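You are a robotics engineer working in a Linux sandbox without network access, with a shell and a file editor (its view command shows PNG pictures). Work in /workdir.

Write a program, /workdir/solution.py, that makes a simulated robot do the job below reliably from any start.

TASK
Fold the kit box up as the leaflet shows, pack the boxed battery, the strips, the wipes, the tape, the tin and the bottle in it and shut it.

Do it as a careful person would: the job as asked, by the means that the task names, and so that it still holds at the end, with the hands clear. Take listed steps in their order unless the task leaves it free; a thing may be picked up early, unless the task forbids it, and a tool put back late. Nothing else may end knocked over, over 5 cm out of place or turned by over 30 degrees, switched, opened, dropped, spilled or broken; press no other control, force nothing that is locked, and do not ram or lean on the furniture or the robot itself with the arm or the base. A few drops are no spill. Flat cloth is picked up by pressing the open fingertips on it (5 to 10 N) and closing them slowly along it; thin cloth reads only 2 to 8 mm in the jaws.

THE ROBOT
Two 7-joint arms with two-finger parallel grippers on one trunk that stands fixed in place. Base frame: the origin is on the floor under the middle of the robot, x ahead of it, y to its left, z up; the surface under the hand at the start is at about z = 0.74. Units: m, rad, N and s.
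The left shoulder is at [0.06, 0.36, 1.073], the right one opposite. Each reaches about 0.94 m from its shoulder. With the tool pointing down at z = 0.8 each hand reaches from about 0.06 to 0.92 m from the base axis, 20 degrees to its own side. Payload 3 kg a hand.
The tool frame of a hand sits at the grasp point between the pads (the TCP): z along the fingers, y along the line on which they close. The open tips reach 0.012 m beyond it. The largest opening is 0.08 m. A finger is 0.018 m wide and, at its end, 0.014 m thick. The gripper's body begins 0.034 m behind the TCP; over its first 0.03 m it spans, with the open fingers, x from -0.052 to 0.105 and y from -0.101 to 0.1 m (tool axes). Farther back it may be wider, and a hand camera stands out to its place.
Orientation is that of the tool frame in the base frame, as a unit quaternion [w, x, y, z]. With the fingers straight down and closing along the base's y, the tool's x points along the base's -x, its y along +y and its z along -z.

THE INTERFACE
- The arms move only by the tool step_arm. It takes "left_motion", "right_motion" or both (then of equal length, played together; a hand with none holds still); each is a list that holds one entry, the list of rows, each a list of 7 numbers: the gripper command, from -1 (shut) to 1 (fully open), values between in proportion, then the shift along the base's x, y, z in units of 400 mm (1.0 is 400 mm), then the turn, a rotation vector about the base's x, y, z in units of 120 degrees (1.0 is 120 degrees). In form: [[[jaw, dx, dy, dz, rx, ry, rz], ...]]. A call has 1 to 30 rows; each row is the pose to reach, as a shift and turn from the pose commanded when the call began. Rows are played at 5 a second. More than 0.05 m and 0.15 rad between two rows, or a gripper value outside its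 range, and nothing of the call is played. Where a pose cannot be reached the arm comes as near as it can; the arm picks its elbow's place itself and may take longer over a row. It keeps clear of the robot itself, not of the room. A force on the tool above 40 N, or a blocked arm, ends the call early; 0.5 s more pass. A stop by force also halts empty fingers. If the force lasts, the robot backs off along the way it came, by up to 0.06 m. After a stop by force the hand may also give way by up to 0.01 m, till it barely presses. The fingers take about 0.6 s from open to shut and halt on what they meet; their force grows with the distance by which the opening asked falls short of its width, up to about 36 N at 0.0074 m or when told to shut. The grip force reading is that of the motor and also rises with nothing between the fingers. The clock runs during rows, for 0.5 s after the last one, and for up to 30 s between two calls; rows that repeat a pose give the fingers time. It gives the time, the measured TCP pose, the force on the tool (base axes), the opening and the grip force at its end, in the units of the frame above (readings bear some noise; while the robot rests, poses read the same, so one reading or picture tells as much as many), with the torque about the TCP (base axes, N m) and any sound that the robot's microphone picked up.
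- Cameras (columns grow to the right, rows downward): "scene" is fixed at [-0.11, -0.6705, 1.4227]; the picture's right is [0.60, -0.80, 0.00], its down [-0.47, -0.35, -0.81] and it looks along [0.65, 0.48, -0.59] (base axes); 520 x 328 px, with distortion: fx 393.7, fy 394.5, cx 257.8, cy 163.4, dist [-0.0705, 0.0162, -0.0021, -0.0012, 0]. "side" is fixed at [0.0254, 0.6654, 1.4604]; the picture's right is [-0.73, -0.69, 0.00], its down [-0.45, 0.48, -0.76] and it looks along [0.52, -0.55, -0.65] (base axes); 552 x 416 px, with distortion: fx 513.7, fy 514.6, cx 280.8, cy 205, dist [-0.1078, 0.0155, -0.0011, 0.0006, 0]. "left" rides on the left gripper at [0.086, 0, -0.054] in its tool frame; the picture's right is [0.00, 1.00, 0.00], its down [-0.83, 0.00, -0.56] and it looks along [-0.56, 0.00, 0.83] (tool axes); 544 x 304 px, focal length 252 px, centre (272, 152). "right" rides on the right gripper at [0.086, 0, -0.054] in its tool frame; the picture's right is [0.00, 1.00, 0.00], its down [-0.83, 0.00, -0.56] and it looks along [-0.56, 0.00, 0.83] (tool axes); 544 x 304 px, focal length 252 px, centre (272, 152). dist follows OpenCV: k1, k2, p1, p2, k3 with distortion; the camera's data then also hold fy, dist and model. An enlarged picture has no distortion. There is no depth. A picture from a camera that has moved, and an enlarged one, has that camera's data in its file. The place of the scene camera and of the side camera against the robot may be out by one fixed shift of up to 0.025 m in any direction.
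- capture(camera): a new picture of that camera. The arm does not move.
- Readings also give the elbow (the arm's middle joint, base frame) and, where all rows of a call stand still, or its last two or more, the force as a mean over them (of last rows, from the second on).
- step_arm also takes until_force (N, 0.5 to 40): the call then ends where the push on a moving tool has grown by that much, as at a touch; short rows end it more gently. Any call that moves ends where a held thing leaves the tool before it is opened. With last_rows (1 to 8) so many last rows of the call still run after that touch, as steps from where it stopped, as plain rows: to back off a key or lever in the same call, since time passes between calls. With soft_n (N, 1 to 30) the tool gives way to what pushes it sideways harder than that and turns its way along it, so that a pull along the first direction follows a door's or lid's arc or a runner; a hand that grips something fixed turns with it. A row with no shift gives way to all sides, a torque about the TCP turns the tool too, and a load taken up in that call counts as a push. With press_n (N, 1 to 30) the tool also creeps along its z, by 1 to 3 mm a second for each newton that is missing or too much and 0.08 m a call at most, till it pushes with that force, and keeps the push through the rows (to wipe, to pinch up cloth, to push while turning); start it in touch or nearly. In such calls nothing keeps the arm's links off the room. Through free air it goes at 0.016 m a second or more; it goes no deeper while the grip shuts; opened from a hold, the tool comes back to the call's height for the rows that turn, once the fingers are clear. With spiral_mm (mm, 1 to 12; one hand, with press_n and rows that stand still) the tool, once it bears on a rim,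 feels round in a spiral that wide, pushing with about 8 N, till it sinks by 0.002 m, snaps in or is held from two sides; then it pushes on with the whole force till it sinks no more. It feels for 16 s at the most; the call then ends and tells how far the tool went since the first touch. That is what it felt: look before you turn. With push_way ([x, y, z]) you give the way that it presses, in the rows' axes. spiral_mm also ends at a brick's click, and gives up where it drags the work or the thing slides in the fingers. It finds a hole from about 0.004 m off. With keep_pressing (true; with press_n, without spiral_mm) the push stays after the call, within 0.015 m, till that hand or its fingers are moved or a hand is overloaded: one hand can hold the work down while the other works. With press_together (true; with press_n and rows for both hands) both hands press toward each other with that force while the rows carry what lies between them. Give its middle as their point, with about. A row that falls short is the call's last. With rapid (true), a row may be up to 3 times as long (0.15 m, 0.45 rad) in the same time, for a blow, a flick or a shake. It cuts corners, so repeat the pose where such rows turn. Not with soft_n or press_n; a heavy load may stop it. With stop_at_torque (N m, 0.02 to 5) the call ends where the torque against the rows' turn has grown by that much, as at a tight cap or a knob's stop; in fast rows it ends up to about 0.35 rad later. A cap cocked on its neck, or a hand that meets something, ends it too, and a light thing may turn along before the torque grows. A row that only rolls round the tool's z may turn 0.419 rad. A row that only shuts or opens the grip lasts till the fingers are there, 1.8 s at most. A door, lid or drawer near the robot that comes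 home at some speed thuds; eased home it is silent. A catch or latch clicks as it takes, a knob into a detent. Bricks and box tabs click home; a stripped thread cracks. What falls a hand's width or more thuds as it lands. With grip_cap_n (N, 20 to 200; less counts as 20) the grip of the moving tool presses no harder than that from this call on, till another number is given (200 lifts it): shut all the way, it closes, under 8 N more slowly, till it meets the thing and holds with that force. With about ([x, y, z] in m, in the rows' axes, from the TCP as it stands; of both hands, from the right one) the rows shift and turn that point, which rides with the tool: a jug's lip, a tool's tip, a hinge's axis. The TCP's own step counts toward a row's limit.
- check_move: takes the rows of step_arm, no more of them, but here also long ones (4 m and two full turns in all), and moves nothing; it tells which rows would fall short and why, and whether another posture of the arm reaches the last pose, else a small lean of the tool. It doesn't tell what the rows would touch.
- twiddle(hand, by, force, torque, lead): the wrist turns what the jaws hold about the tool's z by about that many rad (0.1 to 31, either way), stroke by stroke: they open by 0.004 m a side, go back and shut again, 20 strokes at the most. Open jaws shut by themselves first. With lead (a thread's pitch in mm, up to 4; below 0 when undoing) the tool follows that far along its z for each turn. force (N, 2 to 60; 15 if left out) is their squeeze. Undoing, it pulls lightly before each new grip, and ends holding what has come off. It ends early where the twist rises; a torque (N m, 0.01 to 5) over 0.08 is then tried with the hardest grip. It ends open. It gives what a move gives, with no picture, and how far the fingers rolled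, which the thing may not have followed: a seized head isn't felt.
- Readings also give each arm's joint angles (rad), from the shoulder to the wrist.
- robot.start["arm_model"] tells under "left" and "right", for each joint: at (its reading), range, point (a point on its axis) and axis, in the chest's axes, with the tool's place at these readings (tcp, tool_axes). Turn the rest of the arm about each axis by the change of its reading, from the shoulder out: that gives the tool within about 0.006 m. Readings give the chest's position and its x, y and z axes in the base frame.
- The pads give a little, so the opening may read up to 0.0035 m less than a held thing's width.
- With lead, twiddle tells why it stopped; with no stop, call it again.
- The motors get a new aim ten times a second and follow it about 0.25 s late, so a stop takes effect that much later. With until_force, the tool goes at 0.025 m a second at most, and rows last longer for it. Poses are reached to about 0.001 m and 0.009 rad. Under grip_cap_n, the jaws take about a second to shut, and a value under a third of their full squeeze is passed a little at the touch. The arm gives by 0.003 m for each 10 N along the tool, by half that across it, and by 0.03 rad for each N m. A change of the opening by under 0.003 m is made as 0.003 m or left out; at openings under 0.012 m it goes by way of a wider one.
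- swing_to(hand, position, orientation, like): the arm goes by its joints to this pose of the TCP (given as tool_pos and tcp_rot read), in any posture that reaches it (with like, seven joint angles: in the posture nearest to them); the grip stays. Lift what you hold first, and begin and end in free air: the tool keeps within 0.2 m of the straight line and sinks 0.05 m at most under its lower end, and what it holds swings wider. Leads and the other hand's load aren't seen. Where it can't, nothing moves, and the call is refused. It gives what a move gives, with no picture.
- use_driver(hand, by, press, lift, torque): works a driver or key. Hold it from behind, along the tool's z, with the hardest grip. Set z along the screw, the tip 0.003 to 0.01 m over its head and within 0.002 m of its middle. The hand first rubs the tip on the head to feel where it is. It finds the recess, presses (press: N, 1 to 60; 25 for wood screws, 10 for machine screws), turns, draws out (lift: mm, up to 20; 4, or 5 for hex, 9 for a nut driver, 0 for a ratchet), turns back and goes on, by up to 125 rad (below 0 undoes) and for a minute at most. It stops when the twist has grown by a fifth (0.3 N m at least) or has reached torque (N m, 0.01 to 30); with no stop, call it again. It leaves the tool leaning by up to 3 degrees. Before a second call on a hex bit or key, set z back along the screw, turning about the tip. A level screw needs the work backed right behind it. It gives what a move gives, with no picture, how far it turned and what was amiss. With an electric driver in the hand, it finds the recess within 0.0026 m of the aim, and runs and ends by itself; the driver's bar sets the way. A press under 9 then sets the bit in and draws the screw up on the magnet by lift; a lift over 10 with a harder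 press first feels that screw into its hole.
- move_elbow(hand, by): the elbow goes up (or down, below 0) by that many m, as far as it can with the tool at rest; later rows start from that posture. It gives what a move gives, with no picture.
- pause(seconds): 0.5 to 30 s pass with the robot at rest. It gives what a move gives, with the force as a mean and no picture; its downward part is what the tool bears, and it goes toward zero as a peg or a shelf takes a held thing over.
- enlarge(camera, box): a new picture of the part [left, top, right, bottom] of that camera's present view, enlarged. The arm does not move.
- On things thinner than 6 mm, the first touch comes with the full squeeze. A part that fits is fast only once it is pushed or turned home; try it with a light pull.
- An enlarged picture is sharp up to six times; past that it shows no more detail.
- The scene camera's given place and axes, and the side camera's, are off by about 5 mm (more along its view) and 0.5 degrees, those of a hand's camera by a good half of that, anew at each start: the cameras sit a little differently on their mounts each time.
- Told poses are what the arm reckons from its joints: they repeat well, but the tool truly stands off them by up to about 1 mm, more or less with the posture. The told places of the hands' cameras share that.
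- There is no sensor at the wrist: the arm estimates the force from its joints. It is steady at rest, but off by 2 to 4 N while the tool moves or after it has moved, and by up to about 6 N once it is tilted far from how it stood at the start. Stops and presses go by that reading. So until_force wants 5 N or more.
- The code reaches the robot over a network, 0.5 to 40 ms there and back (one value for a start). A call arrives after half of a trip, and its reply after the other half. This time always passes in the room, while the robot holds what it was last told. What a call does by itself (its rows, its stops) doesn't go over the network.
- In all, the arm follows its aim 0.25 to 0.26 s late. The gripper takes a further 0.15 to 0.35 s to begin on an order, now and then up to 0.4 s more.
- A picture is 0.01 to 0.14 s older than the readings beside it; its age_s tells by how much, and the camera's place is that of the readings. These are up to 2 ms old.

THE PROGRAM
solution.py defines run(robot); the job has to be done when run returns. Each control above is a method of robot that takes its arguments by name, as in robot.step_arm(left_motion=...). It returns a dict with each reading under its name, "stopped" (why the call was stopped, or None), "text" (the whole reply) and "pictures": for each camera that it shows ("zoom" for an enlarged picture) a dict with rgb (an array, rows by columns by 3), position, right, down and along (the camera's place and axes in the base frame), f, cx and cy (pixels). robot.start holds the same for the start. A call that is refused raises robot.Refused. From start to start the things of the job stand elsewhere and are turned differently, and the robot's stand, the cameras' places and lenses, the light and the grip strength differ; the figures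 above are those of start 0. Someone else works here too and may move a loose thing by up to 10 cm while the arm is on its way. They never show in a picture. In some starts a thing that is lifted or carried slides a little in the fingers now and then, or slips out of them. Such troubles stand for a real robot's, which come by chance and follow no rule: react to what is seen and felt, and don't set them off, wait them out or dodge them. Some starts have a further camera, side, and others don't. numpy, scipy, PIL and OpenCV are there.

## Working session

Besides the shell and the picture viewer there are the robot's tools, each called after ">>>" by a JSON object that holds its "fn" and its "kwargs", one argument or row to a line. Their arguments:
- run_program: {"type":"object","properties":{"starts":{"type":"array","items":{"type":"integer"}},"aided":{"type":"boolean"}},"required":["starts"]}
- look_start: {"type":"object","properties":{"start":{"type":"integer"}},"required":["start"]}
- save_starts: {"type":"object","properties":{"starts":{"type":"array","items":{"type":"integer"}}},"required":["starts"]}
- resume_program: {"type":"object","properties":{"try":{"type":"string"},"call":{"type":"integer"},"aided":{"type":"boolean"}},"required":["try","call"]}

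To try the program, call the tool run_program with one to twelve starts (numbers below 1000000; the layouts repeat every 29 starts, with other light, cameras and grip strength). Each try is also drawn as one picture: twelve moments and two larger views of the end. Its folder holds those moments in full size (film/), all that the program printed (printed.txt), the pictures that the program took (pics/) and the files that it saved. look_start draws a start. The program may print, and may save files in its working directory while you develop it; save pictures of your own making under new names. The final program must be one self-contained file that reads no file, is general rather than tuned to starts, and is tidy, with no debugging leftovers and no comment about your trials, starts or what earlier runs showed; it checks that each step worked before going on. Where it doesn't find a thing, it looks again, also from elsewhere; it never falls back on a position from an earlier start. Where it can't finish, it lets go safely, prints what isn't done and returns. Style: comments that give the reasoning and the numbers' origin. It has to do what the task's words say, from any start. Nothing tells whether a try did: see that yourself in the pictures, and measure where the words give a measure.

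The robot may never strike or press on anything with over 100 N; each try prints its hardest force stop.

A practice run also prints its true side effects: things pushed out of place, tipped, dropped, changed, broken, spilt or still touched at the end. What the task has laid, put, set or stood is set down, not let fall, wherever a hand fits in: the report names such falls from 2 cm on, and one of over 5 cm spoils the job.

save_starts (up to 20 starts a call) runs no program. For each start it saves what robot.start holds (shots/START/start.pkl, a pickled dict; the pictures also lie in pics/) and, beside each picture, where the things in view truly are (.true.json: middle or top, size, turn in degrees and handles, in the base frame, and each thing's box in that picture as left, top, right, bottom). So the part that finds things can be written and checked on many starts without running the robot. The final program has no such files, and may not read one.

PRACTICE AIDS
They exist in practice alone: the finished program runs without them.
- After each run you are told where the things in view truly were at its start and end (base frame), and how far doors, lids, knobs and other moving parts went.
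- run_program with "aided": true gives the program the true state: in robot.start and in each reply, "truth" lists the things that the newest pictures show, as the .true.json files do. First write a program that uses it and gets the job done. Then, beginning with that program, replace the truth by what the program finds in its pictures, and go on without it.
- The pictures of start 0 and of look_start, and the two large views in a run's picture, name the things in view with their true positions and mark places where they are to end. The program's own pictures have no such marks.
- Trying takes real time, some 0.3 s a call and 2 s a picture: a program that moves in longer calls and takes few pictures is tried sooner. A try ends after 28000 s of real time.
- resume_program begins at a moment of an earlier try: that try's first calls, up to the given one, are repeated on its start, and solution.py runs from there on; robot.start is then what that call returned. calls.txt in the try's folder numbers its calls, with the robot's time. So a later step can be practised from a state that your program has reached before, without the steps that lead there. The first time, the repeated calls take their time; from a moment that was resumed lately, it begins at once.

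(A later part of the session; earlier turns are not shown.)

```bash
cd /workdir; cat dev/things.py
```

```text
# ---------------------------------------------------------------- the things to pack

# Length, width and height, and the colour that gives each away.
ITEMS = {'battery': (102, 48, 17, 'black'), 'strips': (70, 40, 16, 'purple'), 'wipes': (58, 46, 18, 'green'),
         'tape': (44, 44, 20, 'orange'), 'tin': (40, 40, 18, 'white'), 'bottle': (70, 30, 18, 'blue')}
ROUND = ('tape', 'tin')
# Only an item that has fallen has a tilt, which is a rotation in its own axes.
Spot = collections.namedtuple('Spot', 'middle yaw score tilt', defaults=[None])


def item_axes(spot):
    """The ways of the item's length, width and height."""
    return turn(UP, spot.yaw) @ (np.eye(3) if spot.tilt is None else spot.tilt)


def footprints(name, yaw):
    """The item's convex parts seen from above, about its middle; the bottle is a body and a cap."""
    length, width = ITEMS[name][:2]
    if name in ROUND:
        return [np.array([heading(a) * width / 2 for a in range(0, 360, 15)])]
    parts = ((-35, 15, 15), (15, 35, 7)) if name == 'bottle' else ((-length / 2, length / 2, width / 2),)
    return [block((a, b), (-half, half), (0,)) @ turn(UP, yaw).T for a, b, half in parts]


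def item_points(name, spot):
    """Points all over the item's top, closer together than a finger is thick."""
    length, width, height, _ = ITEMS[name]
    points = block(*[np.linspace(-size / 2, size / 2, size // 10 + 2) for size in (length, width)], (0,))
    if name in ROUND:
        points /= np.maximum(np.linalg.norm(points, axis=1, keepdims=True) * 2 / width, 1)
    return points @ item_axes(spot).T + spot.middle + UP * height / 2


def colours(view):
    if view.colours is None:
        r, g, b = cv2.split(view.rgb)
        light, plain = view.light + 0.1, np.ptp(view.rgb, axis=2) < 0.13
        view.colours = dict(black=plain & (view.light < 0.53), dark=plain & (view.light < 0.68),
                            purple=np.minimum(r, b) - g > 0.1 * light, green=g - np.maximum(r, b) > 0.14 * light,
                            orange=(view.warmth > 0.66 * light) & (r - g > 0.33 * light), blue=(b - g > 0.22 * light) & (g > r),
                            white=(view.light > 1.33) & (abs(view.warmth) < 0.2 * light), glare=view.light > 1.55)
    return view.colours


def filled(mask, convex=False):
    """The mask with its cracks closed and its holes filled."""
    mask = cv2.morphologyEx(np.uint8(mask), cv2.MORPH_CLOSE, np.ones((3 + 2 * convex,) * 2, np.uint8))
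    for outline in cv2.findContours(mask, cv2.RETR_EXTERNAL, cv2.CHAIN_APPROX_SIMPLE)[0]:
        cv2.fillPoly(mask, [cv2.convexHull(outline) if convex else outline], 1)
    return mask


def fit_item(view, name, evidence, middle, yaws, cell, reach):
    """Slides the item's outline over the picture as seen from above on the level of the item's top."""
    length, _, height, _ = ITEMS[name]
    top = middle + UP * height / 2
    shrink = 1 - height / (view.place[2] - top[2] + height)
    slant = (view.place - top)[:2] * (1 - shrink)
    n, m = int((length * 0.56 + min(np.linalg.norm(slant), 45) + 6) / cell), int(reach / cell)
    steps = np.arange(-n - m, n + m + 1) * cell
    plan = view.plan(evidence, top[0] + steps, top[1] + steps, top[2])
    best, rim = Spot(middle, 0, -1), np.ones((2 * round(4.4 / cell) + 1,) * 2, np.uint8)
    for yaw in yaws:
        face, body = np.zeros((2, 2 * n + 1, 2 * n + 1), np.uint8)
        for part in footprints(name, yaw):
            for image, corners in ((face, part[:, :2]), (body, np.vstack([part[:, :2], part[:, :2] * shrink + slant]))):
                cv2.fillConvexPoly(image, cv2.convexHull(np.int32((corners[:, ::-1] / cell + n) * 16)), 1, shift=4)
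        # The sides of the tin and the bottle are about as grey as the table, so they tell nothing.
        inside, around = face if name in ('tin', 'bottle') else body, cv2.dilate(body, rim) - body
        score = cv2.matchTemplate(plan, np.float32(inside / inside.sum() - around / max(around.sum(), 1)), cv2.TM_CCORR) / 2
        i, j = np.unravel_index(score.argmax(), score.shape)
        if score[i, j] > best.score:
            best = Spot(middle + np.array([i - m, j - m, 0]) * cell, yaw, float(score[i, j]))
    return best


def marks(view, name, key):
    """The patches of the item's colour, and all that may be part of it."""
    has = colours(view)
    # The cartons bear white print and an orange stripe; the tape's top may be lost in glare.
    main = (has[key] | has['glare'] & ~has['white'] if name == 'tape' else has[key]) & view.free
    more = False if name in ROUND else has['white'] if name == 'bottle' else has['orange'] | has['white']
    seeds = filled(main, convex=key in ('orange', 'purple', 'green', 'dark'))
    return seeds, filled(seeds | more & view.free)


def find_item(view, name, level, near=None, radius=np.inf, key=None):
    """Every place where the picture shows the item lying on the given level, with a score of up to 1."""
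    length, width, height = ITEMS[name][:3]
    key = key or ITEMS[name][3]
    seeds, whole = marks(view, name, key)
    evidence = np.where(whole, 1, -1) * view.free
    _, _, stats, centres = cv2.connectedComponentsWithStats(seeds)
    spots = []
    for area, centre in zip(stats[1:, 4], centres[1:]):
        middle = view.ground(centre, level + height / 2)
        size = area * (view.depth(middle) / view.f) ** 3 * view.f / (view.place[2] - middle[2]) / (300 if key == 'blue' else length * width)
        if area < 12 or not 0.3 < size < 4 or near is not None and np.linalg.norm((middle - near)[:2]) > radius + length / 2:
            continue
        turns = [0] if name in ROUND else np.arange(0, 360 if name == 'bottle' else 180, 10)
        spot = fit_item(view, name, evidence, middle, turns, 2.5, 35)
        for span in (6, 2) if spot.score > 0.35 else ():
            turns = [0] if name in ROUND else spot.yaw + np.linspace(-span, span, 5)
            spot = fit_item(view, name, evidence, spot.middle, turns, 0.8, 5)
        steps, top = np.arange(-38, 39, 2.0), spot.middle + UP * height / 2
        if name != 'tin' or view.plan(colours(view)['blue'], top[0] + steps, top[1] + steps, top[2]).mean() < 0.005:
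            spots.append(spot)
    # Black turns to dark grey in a reflection, but shadows are dark grey too: the better of both readings counts.
    spots = sorted(spots + (find_item(view, name, level, near, radius, 'dark') if key == 'black' else []), key=lambda s: -s.score)
    return [spot for k, spot in enumerate(spots) if all(np.linalg.norm(spot.middle - s.middle) > 25 for s in spots[:k])]


def agree(views, name, level, possible):
    """Where the pictures agree that the item lies: look-alikes on another level shift from view to view."""
    spots = [(spot, view) for view in views for spot in find_item(view, name, level) if spot.score > 0.45 and possible(spot.middle)]
    best = (-1, None)
    for spot, _ in spots:
        group = [(other, view) for other, view in spots if np.linalg.norm(other.middle - spot.middle) < 14]
        weight = sum(other.score - 0.55 - np.linalg.norm(other.middle - spot.middle) / 150 for other, _ in group)
        if weight > best[0] and any(other.score > 0.7 for other, _ in group):
            best = weight, max(group, key=lambda g: g[0].score - np.linalg.norm(g[0].middle - g[1].place) / 2000)[0]
    return best[1]


def silhouette(view, name, card):
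    """1 where the picture shows the item's colours, -1 where it doesn't, and 0 where the robot is in the way."""
    has, (seeds, whole) = colours(view), marks(view, name, ITEMS[name][3])
    if name == 'tape':
        # The cartons' stripes are of the same orange, but thin.
        whole = cv2.morphologyEx(filled(has['orange'] | has['glare'] & ~has['white']), cv2.MORPH_OPEN, np.ones((5, 5), np.uint8))
    elif name in ('tin', 'bottle'):
        # Against card, their tops stand out even where they are only grey.
        grey = (np.ptp(view.rgb, axis=2) < 0.22 * view.light) & (view.light > 0.8)
        whole = filled(whole | grey & cv2.erode(view.cover(card), np.ones((5, 5), np.uint8)))
    else:
        whole = (whole | (view.light < 0.3) * (name == 'battery')) & cv2.dilate(seeds, np.ones((11, 11), np.uint8))
    return np.where(whole, 1, -1) * view.free


def find_fallen(views, name, near, card, others, possible):
    """The pose of an item that may lie any way up and on top of things: there its shape covers its colours in all the pictures."""
    images, steps, spots = [silhouette(view, name, card) for view in views], np.arange(-360, 361, 6.0), []
    cells = block(near[0] + steps, near[1] + steps, TABLE + np.arange(9, 75, 8)).reshape(len(steps), -1, 3)
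    votes = sum(view.read(cv2.blur(np.float32(image > 0), (9, 9)), view.pixel(cells)) for view, image in zip(views, images))
    votes = votes * (possible(cells) & (cells[..., 2] > ground(cells, others) + 4))
    votes -= np.linalg.norm(cells - np.r_[near[:2], TABLE], axis=2) / 1000
    for _ in range(5):
        middle = cells.reshape(-1, 3)[votes.argmax()]
        if votes.max() > 0.5:
            close = {other: spot for other, spot in others.items() if np.linalg.norm(spot.middle - middle) < 110}
            spots.append(fit_fallen(views, images, name, middle, card, close))
        votes[np.linalg.norm(cells - middle, axis=2) < 45] = 0
    return max(spots, key=lambda spot: spot.score - np.linalg.norm(spot.middle - near) / 1500, default=None)


def ground(points, items):
    """The height of the table under each point, or of the item that lies there, less a rim of 4 mm."""
    height = np.full(points.shape[:-1], TABLE)
    for name, spot in items.items():
        inside = (abs((points - spot.middle) @ turn(UP, spot.yaw))[..., :2] < np.array(ITEMS[name][:2]) / 2 - 4).all(-1)
        height[inside] = np.maximum(height[inside], spot.middle[2] + ITEMS[name][2] / 2 - 1)
    return height


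def fit_fallen(views, images, name, middle, card, others):
    """Tries the item flat and on edge about this place, and improves the best poses by ever smaller steps."""
    windows, n, half = [], 60, UP * ITEMS[name][2] / 2
    for view, image in zip(views, images):
        def between(corners):
            normal = corners[len(corners) // 2] - corners[0]
            return (normal @ (middle - corners[0])) * (normal @ (view.place - corners[0])) < 0

        # Panels between the camera and the place may hide the item. The window has 1.5 mm to the pixel.
        image = np.where((image < 0) & (view.cover(filter(between, card), grow=1) > 0), 0, image)
        scale = 1.5 * view.f / max(view.depth(middle), 50)
        corner = view.pixel(middle) - n * scale
        windows.append((view, corner, scale, view.read(image, corner + scale * np.stack(np.meshgrid(*[np.arange(2 * n + 1)] * 2), -1))))
    length, width = ITEMS[name][:2]
    # The bottle is grey below its middle.
    parts = [np.vstack([part - half * (name != 'bottle'), part + half]) for part in footprints(name, 0)]
    body = np.vstack([np.vstack(footprints(name, 0)) * size + half * s for size in (1, 0.5) for s in (1, -1)])

    def shapes(p, R):
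        shown = parts
        if name == 'tin':
            # The tin is a mirror: only what faces up is bright.
            rim = parts[0] * (1, 1, 0) @ R[2] / (width / 2)
            shown = [parts[0][(rim > T1) | (parts[0][:, 2] > 0) & (R[2, 2] > T2)]]
        for view, corner, scale, image in windows:
            shape = np.zeros(image.shape, np.uint8)
            for part in shown:
                cv2.fillConvexPoly(shape, cv2.convexHull(np.int32((view.pixel(part @ R.T + p) - corner) / scale * 16)), 1, shift=4)
            yield shape, image

    def rated(p, R):
        # Nothing sinks into what bears it. Where the pictures leave it open, the item is taken to lie low and flat.
        R = R if R[2, 2] >= 0 else R @ turn([1, 0, 0], 180)
        points = body @ R.T + p
        foot, tilt = (points[:, 2] - ground(points, others)).min(), min(np.hypot(*R[2, :2]), T4)
        doubt = max(T5 * foot, -40 * foot) + T3 * length * width * tilt
        return sum(np.vdot(shape, image) for shape, image in shapes(p, R)) - doubt, p, R

    def improved(pose, step):
        for move in [*np.eye(6) * step, *np.eye(6) * -step] * 2:
            pose = max(pose, rated(pose[1] + move[:3], turn(move[3:], 2.5) @ pose[2]), key=lambda r: r[0])
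        return pose

    poses = [rated(middle, turn(UP, yaw) @ turn([1, 0, 0], roll)) for roll in (0, 80) for yaw in range(0, 360, 45)]
    for step, kept in ((10, 16), (6, 8), (4, 4), (2.5, 3), (1.5, 2), (0.8, 1)):
        poses = sorted([improved(pose, step) for pose in poses[:kept]], key=lambda r: -r[0])
    _, p, R = poses[0]
    # Like a flat item's, the score sets the inside against the surroundings; a shape that is mostly hidden counts for less.
    inside = np.concatenate([image[shape > 0] for shape, image in shapes(p, R)])
    around = np.concatenate([image[cv2.dilate(shape, np.ones((9, 9), np.uint8)) > shape] for shape, image in shapes(p, R)])
    score = (inside.sum() / max(abs(inside).sum(), 0.3 * len(inside), 1) - around.sum() / max(abs(around).sum(), 1)) / 2
    return Spot(p, bearing(R[:, 0]), score, turn(UP, -bearing(R[:, 0])) @ R)


# ---------------------------------------------------------------- the room

class Leaflet:
    """The leaflet's stand: a wedge, 193 mm deep and 265 mm high, behind the foot of its printed face."""

    def __init__(self, a, b, level):
        self.half, self.middle = np.linalg.norm(b - a) / 2, np.r_[(a + b) / 2, level]
        self.axes = turn(UP, np.degrees(np.arctan2(*(b - a)[::-1])) - 90)

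    def gap(self, points):
        """How far each point is from it, at least."""
        deep, aside, high = np.moveaxis((points - self.middle) @ self.axes, -1, 0)
        slope = (abs(deep - 96.5) - 96.5 * (1 - high / 265)) * cos(20)
        return np.where((slope > 0) & (abs(aside) > self.half), np.hypot(slope, abs(aside) - self.half),
                        np.maximum(slope, abs(aside) - self.half))


def find_leaflet(views, box):
    """Seen from above, only the foot of the big white sheet lies at the same place in all the pictures."""
    level, cell = box.origin[2], 3.0
    xs, ys, points, votes = np.arange(box.origin[0], 1250, cell), np.arange(-650, 650, cell), [], 0
    for view in views:
        white = view.plan(filled((view.light > 1.33) & (abs(view.warmth) < 0.2 * view.light) & view.free), xs, ys, level) > 0.5
        white = cv2.morphologyEx(np.uint8(white), cv2.MORPH_OPEN, np.ones((3, 3), np.uint8))
        _, labels, stats, _ = cv2.connectedComponentsWithStats(white)
        sheet = (labels > 0) & (stats[labels, 4] * cell ** 2 > 8000)
        first, free = sheet.argmax(0), view.plan(view.free, xs, ys, level) > 0.99
        points += [(xs[i] - cell / 2, ys[j]) for j, i in enumerate(first) if i > 3 and free[i - 3, j]]
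        votes = votes + np.where(sheet, 1, -1) * free
    points, best = np.array(points).reshape(-1, 2), []
    for angle in np.arange(-35, 35, 1.0) if len(points) else ():
        across = points @ heading(angle)[:2]
        counts, bins = np.histogram(across, np.arange(0, 1500, 3))
        peak = bins[np.convolve(counts, [1, 1, 1], 'same').argmax()] + 1.5
        best = max(best, points[abs(across - peak) < 5], key=len)
    if len(best) < 60:
        return None
    # Seen edge-on, the sheet seems to go on beyond its foot. The foot is the 420 mm with the most votes just behind that line.
    line = np.polyfit(best[:, 1], best[:, 0], 1)
    votes = votes[np.clip(np.int32((np.polyval(line, ys) - xs[0]) / cell) + 3, 0, len(xs) - 1), np.arange(len(ys))]
    votes = np.convolve(votes, np.ones(round(420 / cell)), 'valid')
    likely = ys[np.flatnonzero(votes > 0.98 * votes.max())]
    return Leaflet(*[np.array([np.polyval(line, y), y]) for y in (likely[0], likely[-1] + 420)], level)


def find_table_edge(views, box):
    """The table's near edge, as (x at y = 0, slope): a long step in brightness, at the same place in all the pictures."""
    xs, ys = np.arange(190, box.origin[0] - 40, 2.0), np.arange(-560, 440, 5.0)
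    steps, best = [], (0, None)
    for view in views:
        plain = cv2.erode(np.uint8(view.free & ~view.card), np.ones((5, 5), np.uint8))
        light = np.where(view.plan(plain, xs, ys, box.origin[2]) > 0.99, view.plan(view.light, xs, ys, box.origin[2]), np.nan)
        steps.append(np.nan_to_num(np.clip(abs(light[4:] - light[:-4]) - 0.02, 0, 0.08)))
    for slope in np.arange(-0.1, 0.101, 0.01):
        shear = np.float32([[1, 0, 0], [-slope * 2.5, 1, -slope * ys[0] / 2]])
        score = sum(np.sqrt(cv2.warpAffine(step, shear, step.shape[::-1]).sum(1)) for step in steps)
        best = max(best, (score.max(), (xs[2 + score.argmax()], slope)), key=lambda b: b[0])
    return best[1]
```

```bash
cd /workdir; cat dev/dbg.py; cat dev/xd.py dev/xw.py; cat dev/p.py; cat dev/mock.py; cat dev/d5.py
```

```text
import pickle, copy, time, traceback
from PIL import Image
def log(*a):
    with open('log.txt','a') as f: print(*a,file=f)
SH={'lid flap':'flap','right lid wing':'Rwing','left lid wing':'Lwing','lid':'lid','left front ear':'LFe','right front ear':'RFe','left back ear':'LBe','right back ear':'RBe','back wall':'back','left side':'Ls','right side':'Rs','front wall':'front','wall top':'top','inner wall':'inner'}
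def things(r):
    t=r.get('truth') or []
    return t['things'] if isinstance(t,dict) else t
def tr(r):
    o={}
    for x in things(r):
        n=x['name']
        if n=='kit box': o['box']=(x['centre'],x['yaw'],x['tilt'])
        elif 'now' in x and n.startswith('kit box'): o[SH[n[8:]]]=x['now']
    return o
def freeze(v):
    if isinstance(v,(Frame,Leaflet)): return ('@obj',type(v).__name__,copy.deepcopy(v.__dict__))
    if isinstance(v,Spot): return ('@spot',tuple(v))
    if isinstance(v,dict): return {k:freeze(x) for k,x in v.items()}
    return v if isinstance(v,np.ndarray) and v.size>100 else copy.deepcopy(v)
def thaw(v):
    if isinstance(v,tuple) and v and isinstance(v[0],str) and v[0]=='@obj':
        o=object.__new__(globals()[v[1]]); o.__dict__.update(v[2]); return o
    if isinstance(v,tuple) and v and isinstance(v[0],str) and v[0]=='@spot': return Spot(*v[1])
    if isinstance(v,dict): return {k:thaw(x) for k,x in v.items()}
    return copy.deepcopy(v)
class Spy:
    """counts calls, keeps the newest reply and the program state before each call"""
    def __init__(s,robot,n0=0,states=None):
        s._r=robot; s.n=n0; s.start=robot.start; s.Refused=robot.Refused; s.reply=robot.start; s.states=states or {}; s.job=None; s.known={}; s.pics=[]
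    def mark(s):
        if s.job is not None:
            a=s.job.arms
            s.states[s.n]=dict(arms=copy.deepcopy(dict(aim=a.aim,jaw=a.jaw,unsure=a.unsure,clicks=a.clicks,cramped=a.cramped,last={k:v for k,v in a.last.items() if k not in('pictures','arm_model','truth')})),job=freeze({k:v for k,v in s.job.__dict__.items() if k not in('arms','robot')}))
    def __getattr__(s,name):
        f=getattr(s._r,name)
        def call(**kw):
            s.mark(); r=f(**kw); s.n+=1
            if name=='check_move': return r
            s.reply=r
            s.known.update({x['name']:dict(x,n=s.n) for x in things(r)})
            if r.get('stopped') and 'as much as was asked' not in r['stopped']: log(f'   #{s.n} STOP',r['stopped'][:160])
            for l in r.get('text','').split('\n'):
                if any(w in l.lower() for w in('sound','heard','short','click','thud','out of reach')): log(f'   #{s.n} {l[:220]}')
            return r
        return call
    def dump(s):
        s.mark(); pickle.dump(s.states,open('states.pkl','wb')); pickle.dump(s.pics,open('views.pkl','wb'))
def keep(job,picture,hand):
    spy=job.robot
    spy.pics.append(dict(n=spy.n,picture=dict(picture,rgb=np.array(picture['rgb'],np.uint8)),hand=hand,reading={k:v for k,v in job.arms.last.items() if k not in('pictures','arm_model','truth')},truth=things(spy.reply),mount=job.mounts[hand].copy(),folds=dict(job.folds),box=freeze(getattr(job,'box',None))))
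LAST={}
def show(job,tag,*hands):
    a=job.arms; spy=a.robot; t=tr(spy.reply); s=f"#{spy.n} {tag}: t={a.last['clock']:.0f} "
    for h in hands:
        p,R=job.box.unpose(a.pose(h)); F=job.box.axes.T@a.force(h)
        s+=f"{h[0]}({p[0]:.1f},{p[1]:.1f},{p[2]:.1f}) F({F[0]:.0f},{F[1]:.0f},{F[2]:.0f}) op{a.opening(h):.1f} "
    bx=t.pop('box',None)
    if bx:
        d=job.box.local(np.array(bx[0])*1000); e=wrap(bx[1]-job.box.yaw)
        if np.hypot(*d[:2])>1.5 or abs(e)>1 or bx[2]: s+=f"off({d[0]:.0f},{d[1]:.0f},{e:.0f}d,tilt{bx[2]}) "
    s+=' '.join(f'{k}={v:.0f}' for k,v in t.items() if abs(v-LAST.get(k,0))>1.5); LAST.update({k:v for k,v in t.items() if abs(v-LAST.get(k,0))>1.5})
    log(s+probe(job))
PROBE=[True]
def probe(job):
    a=job.arms; pl,pr=a.aim['left'][0],a.aim['right'][0]; d=(pr-pl)*[1,1,0]; out=''
    if not PROBE[0] or np.linalg.norm(d)>330: return ''
    ax=job.box.axes
    for nm,e in (('u',ax[:,0]),('v',ax[:,1])):
        if abs(e@d)<40: continue
        e=e*np.sign(e@d)
        rows=[[float(np.clip(a.jaw['left']/40-1,-1,1)),*[float(x) for x in e*3*k/400],0,0,0] for k in range(1,11)]
        try: t=job.robot.check_move(left_motion=[rows])['text']
        except Exception as x: return ' probe? '+repr(x)[:80]
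        m=re.search(r'row (\d+)[^;]*other arm',t)
        if m: out+=f' MARGIN {nm}<{3*int(m.group(1))}'
    return out
def true_frame(r):
    """box pose from the truth, yaw refined with the pivots of parts hinged on the floor"""
    T={x['name']:x for x in things(r)}; b=T['kit box']; c=np.array(b['centre'][:2])*1000; yaw=b['yaw']
    P={'left side':(-106.5,0),'right side':(106.5,0),'front wall':(0,-89),'back wall':(0,89)}
    num=0; den=1/0.29**2
    for n,q in P.items():
        x=T.get('kit box '+n)
        if x:
            d=np.array(x['pivot'][:2])*1000-c; e=(np.degrees(np.arctan2(d[1],d[0])-np.arctan2(q[1],q[0]))-yaw+180)%360-180
            w=(np.hypot(*q)*np.pi/180/0.41)**2; num+=w*e; den+=w
    yaw+=num/den
    return Frame(c[0],c[1],yaw,mirror=abs((yaw+180)%360-180)<90)
def true_folds(ts,mirror):
    o={}
    for x in ts:
        if 'now' in x and x['name'].startswith('kit box'):
            n=x['name'][8:].replace('lid ','').replace('wall top','top').replace(' wall','')
            o[n.replace('right','far' if mirror else 'near').replace('left','near' if mirror else 'far')]=x['now']
    return o
def seen(job,tag,fit,views):
    spy=job.robot; s=f"#{spy.n} {tag} share {fit.share:.2f} +-{fit.unsure:.1f} moved {np.round(job.box.local(fit.place.origin)[:2],1).tolist()},{wrap(fit.place.yaw-job.box.yaw):.1f}"
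    ts=[x for x in spy.known.values() if x['n']>spy.n-len(views)]; tf=true_folds(ts,job.box.mirror)
    if any(x['name']=='kit box' for x in ts):
        T=true_frame({'truth':ts}); s+=f" err {np.round(T.local(fit.place.origin)[:2],1).tolist()},{wrap(fit.place.yaw-T.yaw):.1f}"
    if tag=='inspect': s+=' '+' '.join(f"{k}={v:.0f}"+(f"/{tf[k]:.0f}" if k in tf else '') for k,v in fit.folds.items() if abs(v-job.folds.get(k,0))>1.5 or abs(v-tf.get(k,v))>3)
    log(s)
def item_seen(job,name,spots,view):
    x=job.robot.known.get('boxed battery' if name=='battery' else name)
    log('  seen',name,[(round(s.score,2),np.round(s.middle-np.array(x['centre'])*1000,1).tolist() if x else s.middle.round().tolist(),round(wrap(s.yaw-x['yaw'],180)) if x and name not in ROUND else 0) for s in spots],(job.box.local(np.array(x['centre'])*1000).round().tolist(),x['tilt']) if x else '')
def sheet(ims,name,cols=3):
    ims=list(ims)
    if not ims: return
    while len(ims)%cols and len(ims)>cols: ims.append(ims[0]*0)
    Image.fromarray(np.vstack([np.hstack(ims[i:i+cols]) for i in range(0,len(ims),cols)])).save(name)
def harness(robot,body,resume=None):
    n0,states=0,None
    if resume:
        states={k:v for k,v in pickle.load(open(f'/workdir/runs/{resume[0]}/states.pkl','rb')).items() if k<=resume[1]}; n0=resume[1]
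    spy=Spy(robot,n0,states)
    if resume: spy.start={**states[n0]['arms']['last'],**robot.start}
    job=Job(spy)
    if resume:
        st=copy.deepcopy(states[n0]); a=job.arms; a.aim,a.jaw,a.unsure,a.clicks=[st['arms'][k] for k in('aim','jaw','unsure','clicks')]; job.__dict__.update(thaw(st['job']))
    spy.job=job
    try: body(job)
    except Exception: log(traceback.format_exc())
    finally: spy.dump()
def zoom(job,name,centre,half=110,cam='scene'):
    pic=job.robot.capture(camera=cam)['pictures'][cam]
    q=np.column_stack([pic[k] for k in('right','down','along')]).T@(job.box.point(centre)-np.array(pic['position'])*1000)
    x,y=pic['cx']+pic['f']*q[0]/q[2],pic['cy']+pic['f']*q[1]/q[2]; h=half*pic['f']/q[2]
    z=job.robot.enlarge(camera=cam,box=[int(x-1.3*h),int(y-h),int(x+1.3*h),int(y+h)])['pictures']['zoom']
    Image.fromarray(np.uint8(z['rgb'])).save(name+'.png')
def allangles(job):
    log('    ',{SH[n[8:]]:(x['now'],x['n']) for n,x in job.robot.known.items() if 'now' in x and n.startswith('kit box') and x['n']>=job.robot.n-2})
def peek(job,name=None):
    for cam in ('scene','side','left','right'):
        try: job.robot.capture(camera=cam)
        except Exception: continue
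        t=tr(job.robot.reply)
        if 'lid' in t: break
    log('     peek',cam,{k:v for k,v in t.items() if k in('lid','back','flap','Lwing','Rwing')})
    if name: zoom(job,name,[0,0,50],130)
def fallen_seen(job,name,spot):
    x=job.robot.known.get('boxed battery' if name=='battery' else name)
    t=f"true {job.box.local(np.array(x['centre'])*1000).round().tolist()} tilt {x['tilt']} (#{x['n']})" if x else ''
    if not spot: return log(f'#{job.robot.n} FALLEN',name,'none',t)
    e=(spot.middle-np.array(x['centre'])*1000)@job.box.axes if x else job.box.local(spot.middle)
    log(f'#{job.robot.n} FALLEN',name,f'score {spot.score:.2f} err',e.round().tolist(),'tilt',round(np.degrees(np.arccos(min(1,spot.tilt[2,2])))),'yaw',round(wrap(spot.yaw-x['yaw'],180)) if x and name not in ROUND else '',t)
def lies(j,name):
    for cam in ('scene','side','left','right'):
        try: j.robot.capture(camera=cam)
        except Exception: continue
        x=[x for x in things(j.robot.reply) if x['name']==('boxed battery' if name=='battery' else name)]
        if x: return log('  LIES',name,j.box.local(np.array(x[0]['centre'])*1000).round().tolist(),'tilt',x[0]['tilt'],'yaw',round(wrap(x[0]['yaw']-j.box.yaw)))
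    log('  LIES',name,'unseen')
def body(j):
    rng=np.random.default_rng(int(j.robot.start['left_tool_pos'][0]*1e4+abs(j.robot.start['right_tool_pos'][1])*1e4)+int(np.array(j.robot.start['pictures']['left']['rgb']).sum()))
    todo=set(rng.choice(list(ITEMS),3,replace=False)); play=j.arms.play
    def play2(routes,may_stop=False,carrying=False,**o):
        hand=next(iter(routes)); name=j.held.get(hand)
        if carrying and name in todo and name==next(n for n in STEPS if n not in j.done) and len(routes[hand])>8:
            todo.discard(name); rows=routes[hand]; k=int(rng.integers(len(rows)//3,len(rows)-2))
            play({hand:rows[:k]+[(p,R,min(80,j.arms.opening(hand)+12)) for p,R,_ in rows[k:k+3]]},True)
            j.arms.pause(1)
            log('  DROP',name,f'{k}/{len(rows)}',j.box.unpose(rows[k][:2])[0].round().tolist()); lies(j,name)
            raise Upset('forced drop')
        return play(routes,may_stop,carrying,**o)
    j.arms.play=play2; PROBE[0]=False
    j.work()
    if len(j.done)<len(STEPS):
        name=next(n for n in STEPS if n not in j.done); log('FAILED',name)
        if name in ITEMS: lies(j,name)
    else: log('FINISHED')
def run(robot): harness(robot,body)
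def body(j):
    j.work()
def run(robot): harness(robot,body)
"""patch tool: stdin holds blocks  @@ file / old / == / new ;  old may be 'A ... B' (from line A up to, not including, line B) via a line '...' """
import sys,re
files={}
txt=sys.stdin.read(); open('/tmp/last.patch','w').write(txt)
for blk in re.split(r'^@@ ',txt,flags=re.M)[1:]:
    name,rest=blk.split('\n',1); old,new=re.split(r'^==\n',rest,maxsplit=1,flags=re.M)
    f='/workdir/dev/'+name.strip()+'.py'; s=files.get(f) or open(f).read()
    if '\n...\n' in old:
        a,b=old.split('\n...\n'); b=b.rstrip('\n')
        assert s.count(a)==1,(s.count(a),a); i=s.index(a); j=s.index(b,i+len(a)); s=s[:i]+new+s[j:]
    else:
        if s.count(old)!=1: old,new=old.rstrip('\n'),new.rstrip('\n')
        assert s.count(old)==1,(s.count(old),old); s=s.replace(old,new)
    files[f]=s
for f,s in files.items(): open(f,'w').write(s)
"""offline smoke test: kinematic robot, faked vision"""
import sys,os
os.chdir('/workdir/tmp')
src=open('/workdir/solution.py').read(); exec(compile(src,'solution.py','exec'))
LAY=pickle.load(open('/workdir/tmp/lay.pkl','rb'))
class Mock:
    class Refused(Exception): pass
    def __init__(s):
        s.P={'left':[np.array([651.,215,1034]),attitude(180),80.],'right':[np.array([489.,-343,1034]),attitude(180),80.]}; s.t=0; s.start=s.r(); s.worst=0
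    def r(s,text=''):
        o=dict(clock=s.t,stopped=None,text=text,pictures={'left':0,'right':0})
        for h,(p,R,g) in s.P.items():
            q=Rotation.from_matrix(R).as_quat(); o.update({h+'_tool_pos':list(p/1000),h+'_tcp_rot':[q[3],*q[:3]],h+'_opening':g/1000,h+'_finger_force':16,h+'_wrist_force':list(-J.holding*(p[2]<762)) if 'J' in globals() else [0,0,0],h+'_ft_torque':[0,0,0],h+'_joint angles':[0]*6+[(wrist_roll(h,(p,R))*(1 if h=='left' else -1)-45)*DEG]})
        return o
    def step_arm(s,**k):
        rec={}
        for h in HANDS:
            if h+'_motion' not in k: continue
            rec[h]=[]
            rows=np.array(k[h+'_motion'][0]); assert 1<=len(rows)<=30 and abs(rows).max()<=1,rows
            p0,R0,_=s.P[h]; pp,RR=p0,R0
            for row in rows:
                p,R=p0+row[1:4]*400,Rotation.from_rotvec(row[4:]*120*DEG).as_matrix()@R0
                if np.linalg.norm(p-pp)>50 or Rotation.from_matrix(R@RR.T).magnitude()>0.15+0.269*(abs(R[:,2]@RR[:,2])>0.99999): raise AssertionError(('row too long',np.linalg.norm(p-pp),Rotation.from_matrix(R@RR.T).magnitude()))
                pp,RR=p,R; rec[h].append((p,R))
                if 'until_force' in k and k['until_force']==7 and False: break
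            g=(row[0]+1)*40
            if g<1 and 'grip_cap_n' in k:
                near=[n for n,sp in J.items.items() if np.linalg.norm(sp.middle-p)<25]
                g=ITEMS[near[0]][int(abs(wrap(bearing(R[:,0])-J.items[near[0]].yaw,180))<45)] if near else 2.6
            elif g<1 and s.P[h][2]>1 and J.held.get(h) or g<1 and 2<s.P[h][2]<3: g=s.P[h][2]
            s.P[h]=[p+UP*(2.9 if k.get('until_force')==7 else 0),R,g]; n=len(rows)
        s.t+=0.5+0.2*n
        for i in range(n): TRACK.append((J.done[-1] if J.done else '',{h:rec[h][i] if h in rec else (s.P[h][0],s.P[h][1]) for h in HANDS}))
        return s.r('heard: click, click')
    def pause(s,seconds): s.t+=seconds; return s.r()
    def capture(s,camera): return s.r()
Job.view=lambda s,h:None
def fit_box(views,place,folds,slack,*a,**k): return Fit(place,dict(folds),1,0.3,0 if 0 not in [folds.get(n,1) for n in slack if slack[n]>5] else 9)
def seen(*a): pass
def lid_slope(*a): return 180,1
def item_seen(*a): pass
def find_clutter(*a): return np.empty((0,3))
def find_item(view,name,level,near=None,*a,**k): return [Spot(np.array(near),J.items[name].yaw,0.9)]
def log(*a):
    t=' '.join(map(str,a))
    if '!!!!' in t or 'Traceback' in t or '-v' in sys.argv and t[0]!='#': print(t)
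for s in [int(a) for a in sys.argv[1:] if a[0]!='-']:
    o,yaw,c,a,edge,items=LAY[s]; f=c-heading(a)[:2]*96.5
    search_box=lambda *a:Frame(*o[:2],yaw)
    find_table_edge=lambda *_:edge
    find_leaflet=lambda *_:Leaflet(f-heading(a+90)[:2]*224,f+heading(a+90)[:2]*224,740)
    agree=lambda views,name,*_:J.items.get(name) or Spot(*items.get(name,(np.array([600.,450,749]),0,1)))
    TRACK=[]; R=Mock(); spy=Spy(R); J=Job(spy); t0=time.time()
    J.work(); print(s,'done',len(J.done),'of',len(STEPS),'t=%.0f'%R.t,'calls',spy.n,'cpu %.0f'%(time.time()-t0))
    pickle.dump(TRACK,open(f'/workdir/tmp/track{s}.pkl','wb'))
"""offline test of find_fallen"""
exec(open('/workdir/dev/tl.py').read())
from multiprocessing import Pool
cv2.setNumThreads(1)
T1,T2,T3,T4,T5=0.35,0.35,0.1,1,2
for a in sys.argv[1:]: exec(a)
D=pickle.load(open('/workdir/tmp/fallen.pkl','rb'))
def setup(d):
    j=Job.__new__(Job); j.__dict__.update(thaw(d['job']))
    return j,[View(x['picture'],x['hand'],x['mount'],robot_parts(x['reading'])) for x in d['views']]
def one(d):
    j,views=setup(d); name=d['name']; x=d['true']; t0=time.time()
    s=j.look_for_fallen(views,name); p=np.array(x['centre'])*1000; t=min(x['tilt'],180-x['tilt'])
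    head=f"{d['s']} #{d['n']} {name} {j.box.local(p).round().astype(int).tolist()} {x['tilt']}"
    if not s: return (99,99,0,head+' none')
    e=(s.middle-p)@j.box.axes; tilt=0 if s.tilt is None else np.degrees(np.arccos(min(1,abs(s.tilt[2,2]))))
    return np.linalg.norm(e),abs(tilt-t),s.score,head+f" err {e.round().astype(int).tolist()} tilt {tilt:.0f} yaw {round(wrap(s.yaw-x['yaw'],180))*(name not in ROUND)} score {s.score:.2f} {time.time()-t0:.1f}s"
if __name__=='__main__':
    R=Pool(2).map(one,D)
    for e,t,sc,l in R:
        if e>4 or t>8 or sc<0.7: print(l)
    R=np.array([r[:3] for r in R]); print(len(R),'median',np.median(R,0).round(2),'bad',(R[:,0]>5).sum(),(R[:,1]>10).sum())
```

```bash
cd /workdir; cat dev/vision.py
```

```text
# ---------------------------------------------------------------- the blank

def both_ways(half):
    """A panel that is symmetric about the v axis, from the corners on its +u side."""
    return half + [(-u, v) for u, v in half[::-1]]


def make_panels():
    """name: (parent, point on the crease, heading from the crease to the free edge, flat outline)."""
    panels = {
        'floor': (None, None, None, both_ways([(106.5, -89), (106.5, 89)])),
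        'front': ('floor', (0, -89), -90, both_ways([(107, -139), (107, -89)])),
        'top': ('front', (0, -139), -90, both_ways([(103.3, -146), (103.3, -139)])),
        'inner': ('top', (0, -146), -90, both_ways([(41, -194.3), (43, -197.3), (73, -197.3), (75, -194.3), (101.3, -194.3), (103.3, -146)])),
        'back': ('floor', (0, 89), 90, both_ways([(106, 89), (106, 139)])),
        'lid': ('back', (0, 139), 90, both_ways([(102.7, 139), (102.7, 307)])),
        'flap': ('lid', (0, 307), 90, both_ways([(97.5, 307), (85.5, 348.2)]))}
    for s, end in ((1, 'near'), (-1, 'far')):
        def side(*corners):
            return [(s * u, v) for u, v in corners[::s]]
        panels[end + ' side'] = ('floor', (s * 106.5, 0), 90 - s * 90,
                                 side((106.5, -85.7), (156.5, -85.7), (156.5, 85.7), (106.5, 85.7)))
        panels[end + ' front ear'] = (end + ' side', (0, -85.7), -90,
                                      side((109.5, -145.7), (144.5, -145.7), (154.5, -125.5), (154.5, -85.7), (109.5, -85.7)))
        panels[end + ' back ear'] = (end + ' side', (0, 85.7), 90,
                                     side((109.5, 85.7), (154.5, 85.7), (154.5, 123), (144.5, 143), (109.5, 143)))
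        panels[end + ' wing'] = ('lid', (s * 102, 0), 90 - s * 90,
                                 side((102, 146), (111, 147), (121, 154), (136, 175.5), (143.8, 191.5), (143.8, 284.5), (102, 300)))
    return panels


PANELS = make_panels()


def rim_samples(outline, spacing=7.0):
    """Points along an anticlockwise outline (corners left out) and the outline's direction there."""
    points, ways = [], []
    for a, b in zip(np.array(outline, float), np.roll(outline, -1, 0)):
        length = np.linalg.norm(b - a)
        n = max(1, int(length / spacing))
        points += [np.r_[a + (b - a) * (k + 0.5) / n, 0] for k in range(n)]
        ways += [np.r_[(b - a) / length, 0]] * n
    return np.array(points), np.array(ways)


RIMS = {name: rim_samples(panel[3]) for name, panel in PANELS.items()}
CORNERS = {name: np.array([(u, v, 0.0) for u, v in panel[3]]) for name, panel in PANELS.items()}


def unfold(place, folds):
    """Rotation and offset that take each flat panel's middle plane to the base frame."""
    frames = {}
    for name, (parent, crease, out, _) in PANELS.items():
        if parent is None:
            frames[name] = place.axes, place.point([0, 0, CARD / 2])
            continue
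        R, t = frames[parent]
        fold, crease = turn(heading(out - 90), folds.get(name, 0)), np.r_[crease, 0.0]
        frames[name] = R @ fold, t + R @ (crease - fold @ crease)
    return frames


def solids(place, folds):
    """The corners of each panel's two faces, in the base frame."""
    return [np.vstack([CORNERS[name] + [0, 0, w] for w in (-CARD / 2, CARD / 2)]) @ R.T + t
            for name, (R, t) in unfold(place, folds).items()]


# ---------------------------------------------------------------- pictures

class View:
    """One picture of a hand's camera, balanced so that the grey table reads 1 in each colour."""

    def __init__(self, picture, hand, mount, robot_parts):
        self.hand, self.f = hand, picture['f']
        self.middle = np.array([picture['cx'], picture['cy']]) - 0.5
        self.told = np.array(picture['position']) * 1000, np.column_stack([picture[k] for k in ('right', 'down', 'along')])
        self.mount(mount)
        self.colours = None
        rgb = cv2.GaussianBlur(np.array(picture['rgb'], np.float32), (0, 0), 0.7)
        self.free = self.cover(robot_parts, grow=4) == 0
        # The grey fingers give the light's cast roughly: their cooler half, as card close by tints them.
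        own, pixels = rgb[::2, ::2][~self.free[::2, ::2]], rgb[::3, ::3][self.free[::3, ::3]]
        own, pixels = own[own.mean(1) >= np.median(own.mean(1))], pixels[(pixels.mean(1) > 45) & (pixels.mean(1) < 190)]
        own = own / own.mean(1, keepdims=True)
        grey = 110 * np.median(own[own[:, 0] - own[:, 2] <= np.median(own[:, 0] - own[:, 2])], 0)
        for spread in (0.2, 0.15):
            plain = pixels[np.ptp(pixels / grey, axis=1) < spread * (pixels / grey).mean(1)]
            grey = np.median(plain, 0) if len(plain) > 50 else grey
        self.rgb = rgb / grey
        r, g, b = cv2.split(self.rgb)
        self.light = (r + g + b) / 3
        self.warmth = r - b
        self.green = (g - (r + b) / 2) / (self.light + 0.1)
        self.card = (self.warmth > 0.2 * (self.light + 0.1)) & (self.warmth < 0.8 * self.light) & (abs(self.green) < 0.12)

    def mount(self, error):
        """Takes out the camera's error on its mount: a shift (mm) and a turn (degrees) in its own axes."""
        place, axes = self.told
        self.place, self.axes = place + axes @ error[:3], axes @ turn(error[3:], 1)

    def depth(self, points):
        return (points - self.place) @ self.axes[:, 2]

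    def pixel(self, points):
        q = (points - self.place) @ self.axes
        return self.middle + self.f * q[..., :2] / np.maximum(q[..., 2:], 5)

    def ground(self, pixels, z):
        ray = np.concatenate([(pixels - self.middle) / self.f, np.ones(np.shape(pixels)[:-1] + (1,))], -1) @ self.axes.T
        return self.place + ray * (z - self.place[2]) / np.minimum(ray[..., 2:], -0.05)

    def cover(self, bodies, grow=0):
        """Where convex bodies (each given by its corners) lie in the picture."""
        mask = np.zeros((int(self.middle[1] * 2 + 1), int(self.middle[0] * 2 + 1)), np.uint8)
        for corners in bodies:
            d = self.depth(corners) - 15
            ahead, behind = corners[d > 0], corners[d <= 0]
            if len(ahead) and len(behind):
                share = (d[d > 0, None] / (d[d > 0, None] - d[None, d <= 0]))[..., None]
                ahead = np.vstack([ahead, (ahead[:, None] * (1 - share) + behind[None] * share).reshape(-1, 3)])
            if len(ahead):
                cv2.fillConvexPoly(mask, cv2.convexHull(np.int32(self.pixel(ahead) * 8)), 1, shift=3)
        return cv2.dilate(mask, np.ones((2 * grow + 1,) * 2, np.uint8))

    @staticmethod
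    def read(image, pixels):
        """The image's values at these pixels (rows by columns by 2), 0 outside it."""
        return cv2.remap(np.float32(image), np.float32(pixels), None, cv2.INTER_LINEAR)

    def plan(self, image, xs, ys, z):
        """The image as seen from above on the level z: rows along x, columns along y."""
        return self.read(image, self.pixel(np.stack([*np.meshgrid(xs, ys, indexing='ij'), np.full((len(xs), len(ys)), z)], -1)))


def outline_matches(view, place, folds, reach):
    """Pairs points of the box's outline with the card's edge in the picture, up to `reach` pixels off."""
    frames, names, local, points, ways, outward = unfold(place, folds), [], [], [], [], []
    for name, (R, t) in frames.items():
        rim, way = RIMS[name]
        out = np.cross(way, [0, 0, 1]) @ R.T
        sight = view.place - (rim @ R.T + t)
        # The outline is that of the face turned to the camera. Cut edges are dark, unless they face up into the light.
        face = np.sign(sight @ R[:, 2]) * np.where((out[:, 2] > 0.5) & ((sight * out).sum(1) > 0), -1, 1)
        rim = rim + np.outer(face, [0, 0, CARD / 2])
        names += [name] * len(rim)
        local.append(rim), points.append(rim @ R.T + t), ways.append(way @ R.T), outward.append(out)
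    names, local, points, ways, outward = np.array(names), *map(np.vstack, (local, points, ways, outward))
    at = view.pixel(points)
    normal = (view.pixel(points + ways) - at) @ [[0, -1], [1, 0]]
    normal *= np.sign(((view.pixel(points + outward) - at) * normal).sum(1, keepdims=True))
    normal /= np.linalg.norm(normal, axis=1, keepdims=True) + 1e-9
    steps = np.arange(-reach - 3, reach + 3.1, 0.5)
    lines = at[:, None] + steps[:, None] * normal[:, None]
    # Only edges against the table count: 4 to 9 mm farther out, the box must have ended.
    beyond = at[:, None] + (np.array([4.0, 6.5, 9])[:, None] * view.f / np.maximum(view.depth(points), 40)[:, None, None] + 1) * normal[:, None]
    free = view.read(view.free, lines) > 0.99
    seen = (view.read(view.cover(solids(place, folds)), beyond).max(1) == 0) & (view.depth(points) > 40)
    seen &= free[:, abs(steps) <= 3].all(1)
    warmth, card = view.read(view.warmth, lines), view.read(view.card, lines) > 0.5
    drop = (warmth[:, :-4] - warmth[:, 4:])[:, 4:-4]
    valid = card[:, :-12] & ~card[:, 12:] & free[:, :-12] & free[:, 12:]
    steps = steps[6:-6]
    k = np.argmax(drop * valid * (1 - 0.5 * abs(steps) / reach), 1)
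    rows = np.arange(len(k))
    found = seen & valid[rows, k] & (drop[rows, k] > 0.06)
    share = np.maximum(drop - 0.5 * drop[rows, k, None], 0) * (abs(steps - steps[k, None]) <= 2) + 1e-9
    edge = at + normal * ((share * steps).sum(1) / share.sum(1))[:, None]
    # The card is known to about 0.6 mm, which close by counts for more than the picture's one pixel.
    normal /= np.hypot(1, 0.6 * view.f / np.maximum(view.depth(points), 40))[:, None]
    return dict(names=names[found], local=local[found], edge=edge[found], normal=normal[found], seen=names[seen])


def misses(view, match, frames):
    """How far, in pixels, each matched point of the outline lies from its edge."""
    points = np.empty_like(match['local'])
    for name, (R, t) in frames.items():
        mine = match['names'] == name
        points[mine] = match['local'][mine] @ R.T + t
    return ((view.pixel(points) - match['edge']) * match['normal']).sum(1)


def fit_box(views, place, folds, slack, mounts=None, reaches=(14, 8, 4, 3), off=40):
    """Fits the box's place, the folds named in `slack` (each with its spread in degrees) and, if given, the mounts."""
    loose, hands = list(slack), list(mounts or ())
    start = np.r_[place.origin[:2], place.yaw, [folds.get(name, 0) for name in loose], np.zeros(6 * len(hands))]
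    spread = np.r_[off, off, off / 3, [slack[name] for name in loose], [2, 2, 3, 0.3, 0.3, 0.3] * len(hands)]

    def model(x):
        for k, hand in enumerate(hands):
            mounts[hand] = x[3 + len(loose) + 6 * k:][:6]
        for view in views if hands else ():
            view.mount(mounts[view.hand])
        return Frame(*x[:3], place.mirror), {**folds, **dict(zip(loose, x[3:]))}

    def residuals(x):
        frames = unfold(*model(x))
        return np.concatenate([misses(view, match, frames) for view, match in zip(views, matches)])

    x = start.copy()
    for reach in reaches:
        matches = [outline_matches(view, *model(x), reach) for view in views]
        r = residuals(x)
        J = np.column_stack([(residuals(x + 0.1 * e) - r) / 0.1 for e in np.eye(len(x))])
        step = np.zeros(len(x))
        for scale in (reach, reach / 2, reach / 4, reach / 4):
            # Neighbouring points share their errors, so each counts as if it were 2 pixels unsure.
            weight = 0.25 / (1 + ((r + J @ step) / scale) ** 2) ** 2
            H = J.T * weight @ J + np.diag(spread ** -2)
            step = np.linalg.solve(H, (start - x) / spread ** 2 - J.T * weight @ r)
        x += step
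    matches, unsure = [outline_matches(view, *model(x), reaches[-1]) for view in views], np.sqrt(np.diag(np.linalg.inv(H)))
    share = (abs(residuals(x)) < 1.5).sum() / max(sum(len(match['seen']) for match in matches), 30)
    misfit = sum(((view.cover(solids(*model(x))) > 0) != view.card)[view.free].sum() for view in views)
    return Fit(*model(x), share, max(*unsure[:2], 2 * unsure[2]), misfit)


# The share of the outline that is found, the place's uncertainty in mm, and the pixels that box and card don't have in common.
Fit = collections.namedtuple('Fit', 'place folds share unsure misfit')


def search_box(views, place, folds, yaws):
    """The place, anywhere on the table, where the box's shape covers the most card and the least else."""
    cell, z = 8.0, place.origin[2]
    xs, ys, n = np.arange(-300, 1500, cell), np.arange(-1000, 1000, cell), 60
    plans = [view.plan(np.where(view.card, 1, -1) * view.free, xs, ys, z) for view in views]
    best = (-np.inf, place)
    for yaw in yaws:
        bodies, score = solids(Frame(*place.origin[:2], yaw, place.mirror), folds), 0
        for view, plan in zip(views, plans):
            shape = np.zeros((2 * n + 1,) * 2, np.float32)
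            for corners in bodies:
                shadow = view.place + (corners - view.place) * (view.place[2] - z) / np.maximum(view.place[2] - corners[:, 2:], 20)
                cv2.fillConvexPoly(shape, cv2.convexHull(np.int32(((shadow - place.origin)[:, 1::-1] / cell + n) * 8)), 1, shift=3)
            score = score + cv2.matchTemplate(plan, shape, cv2.TM_CCORR)
        i, j = np.unravel_index(score.argmax(), score.shape)
        best = max(best, (score[i, j], Frame(xs[i + n], ys[j + n], yaw, place.mirror)), key=lambda b: b[0])
    return best[1]


def lid_slope(views, place):
    """A lid that is nearly shut lies within the box's outline, but its print shows its height to two cameras.

    Answers with the slope (180 is level) at which the print lies alike in both pictures, and how alike that is.
    """
    print_on_lid, best = block(np.arange(-90, 91, 1.5), np.arange(200, 300, 1.5), (-CARD / 2,)), (-1, 0)
    for slope in np.arange(160, 186, 0.5):
        R, t = unfold(place, dict(back=88, lid=slope - 88))['lid']
        pixels = [view.pixel(print_on_lid @ R.T + t)[None] for view in views]
        free = np.all([view.read(view.free, at) > 0.99 for view, at in zip(views, pixels)], 0)
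        if free.mean() > 0.3:
            best = max(best, (np.corrcoef([view.read(view.light, at)[free] for view, at in zip(views, pixels)])[0, 1], slope))
    return best[::-1]
```

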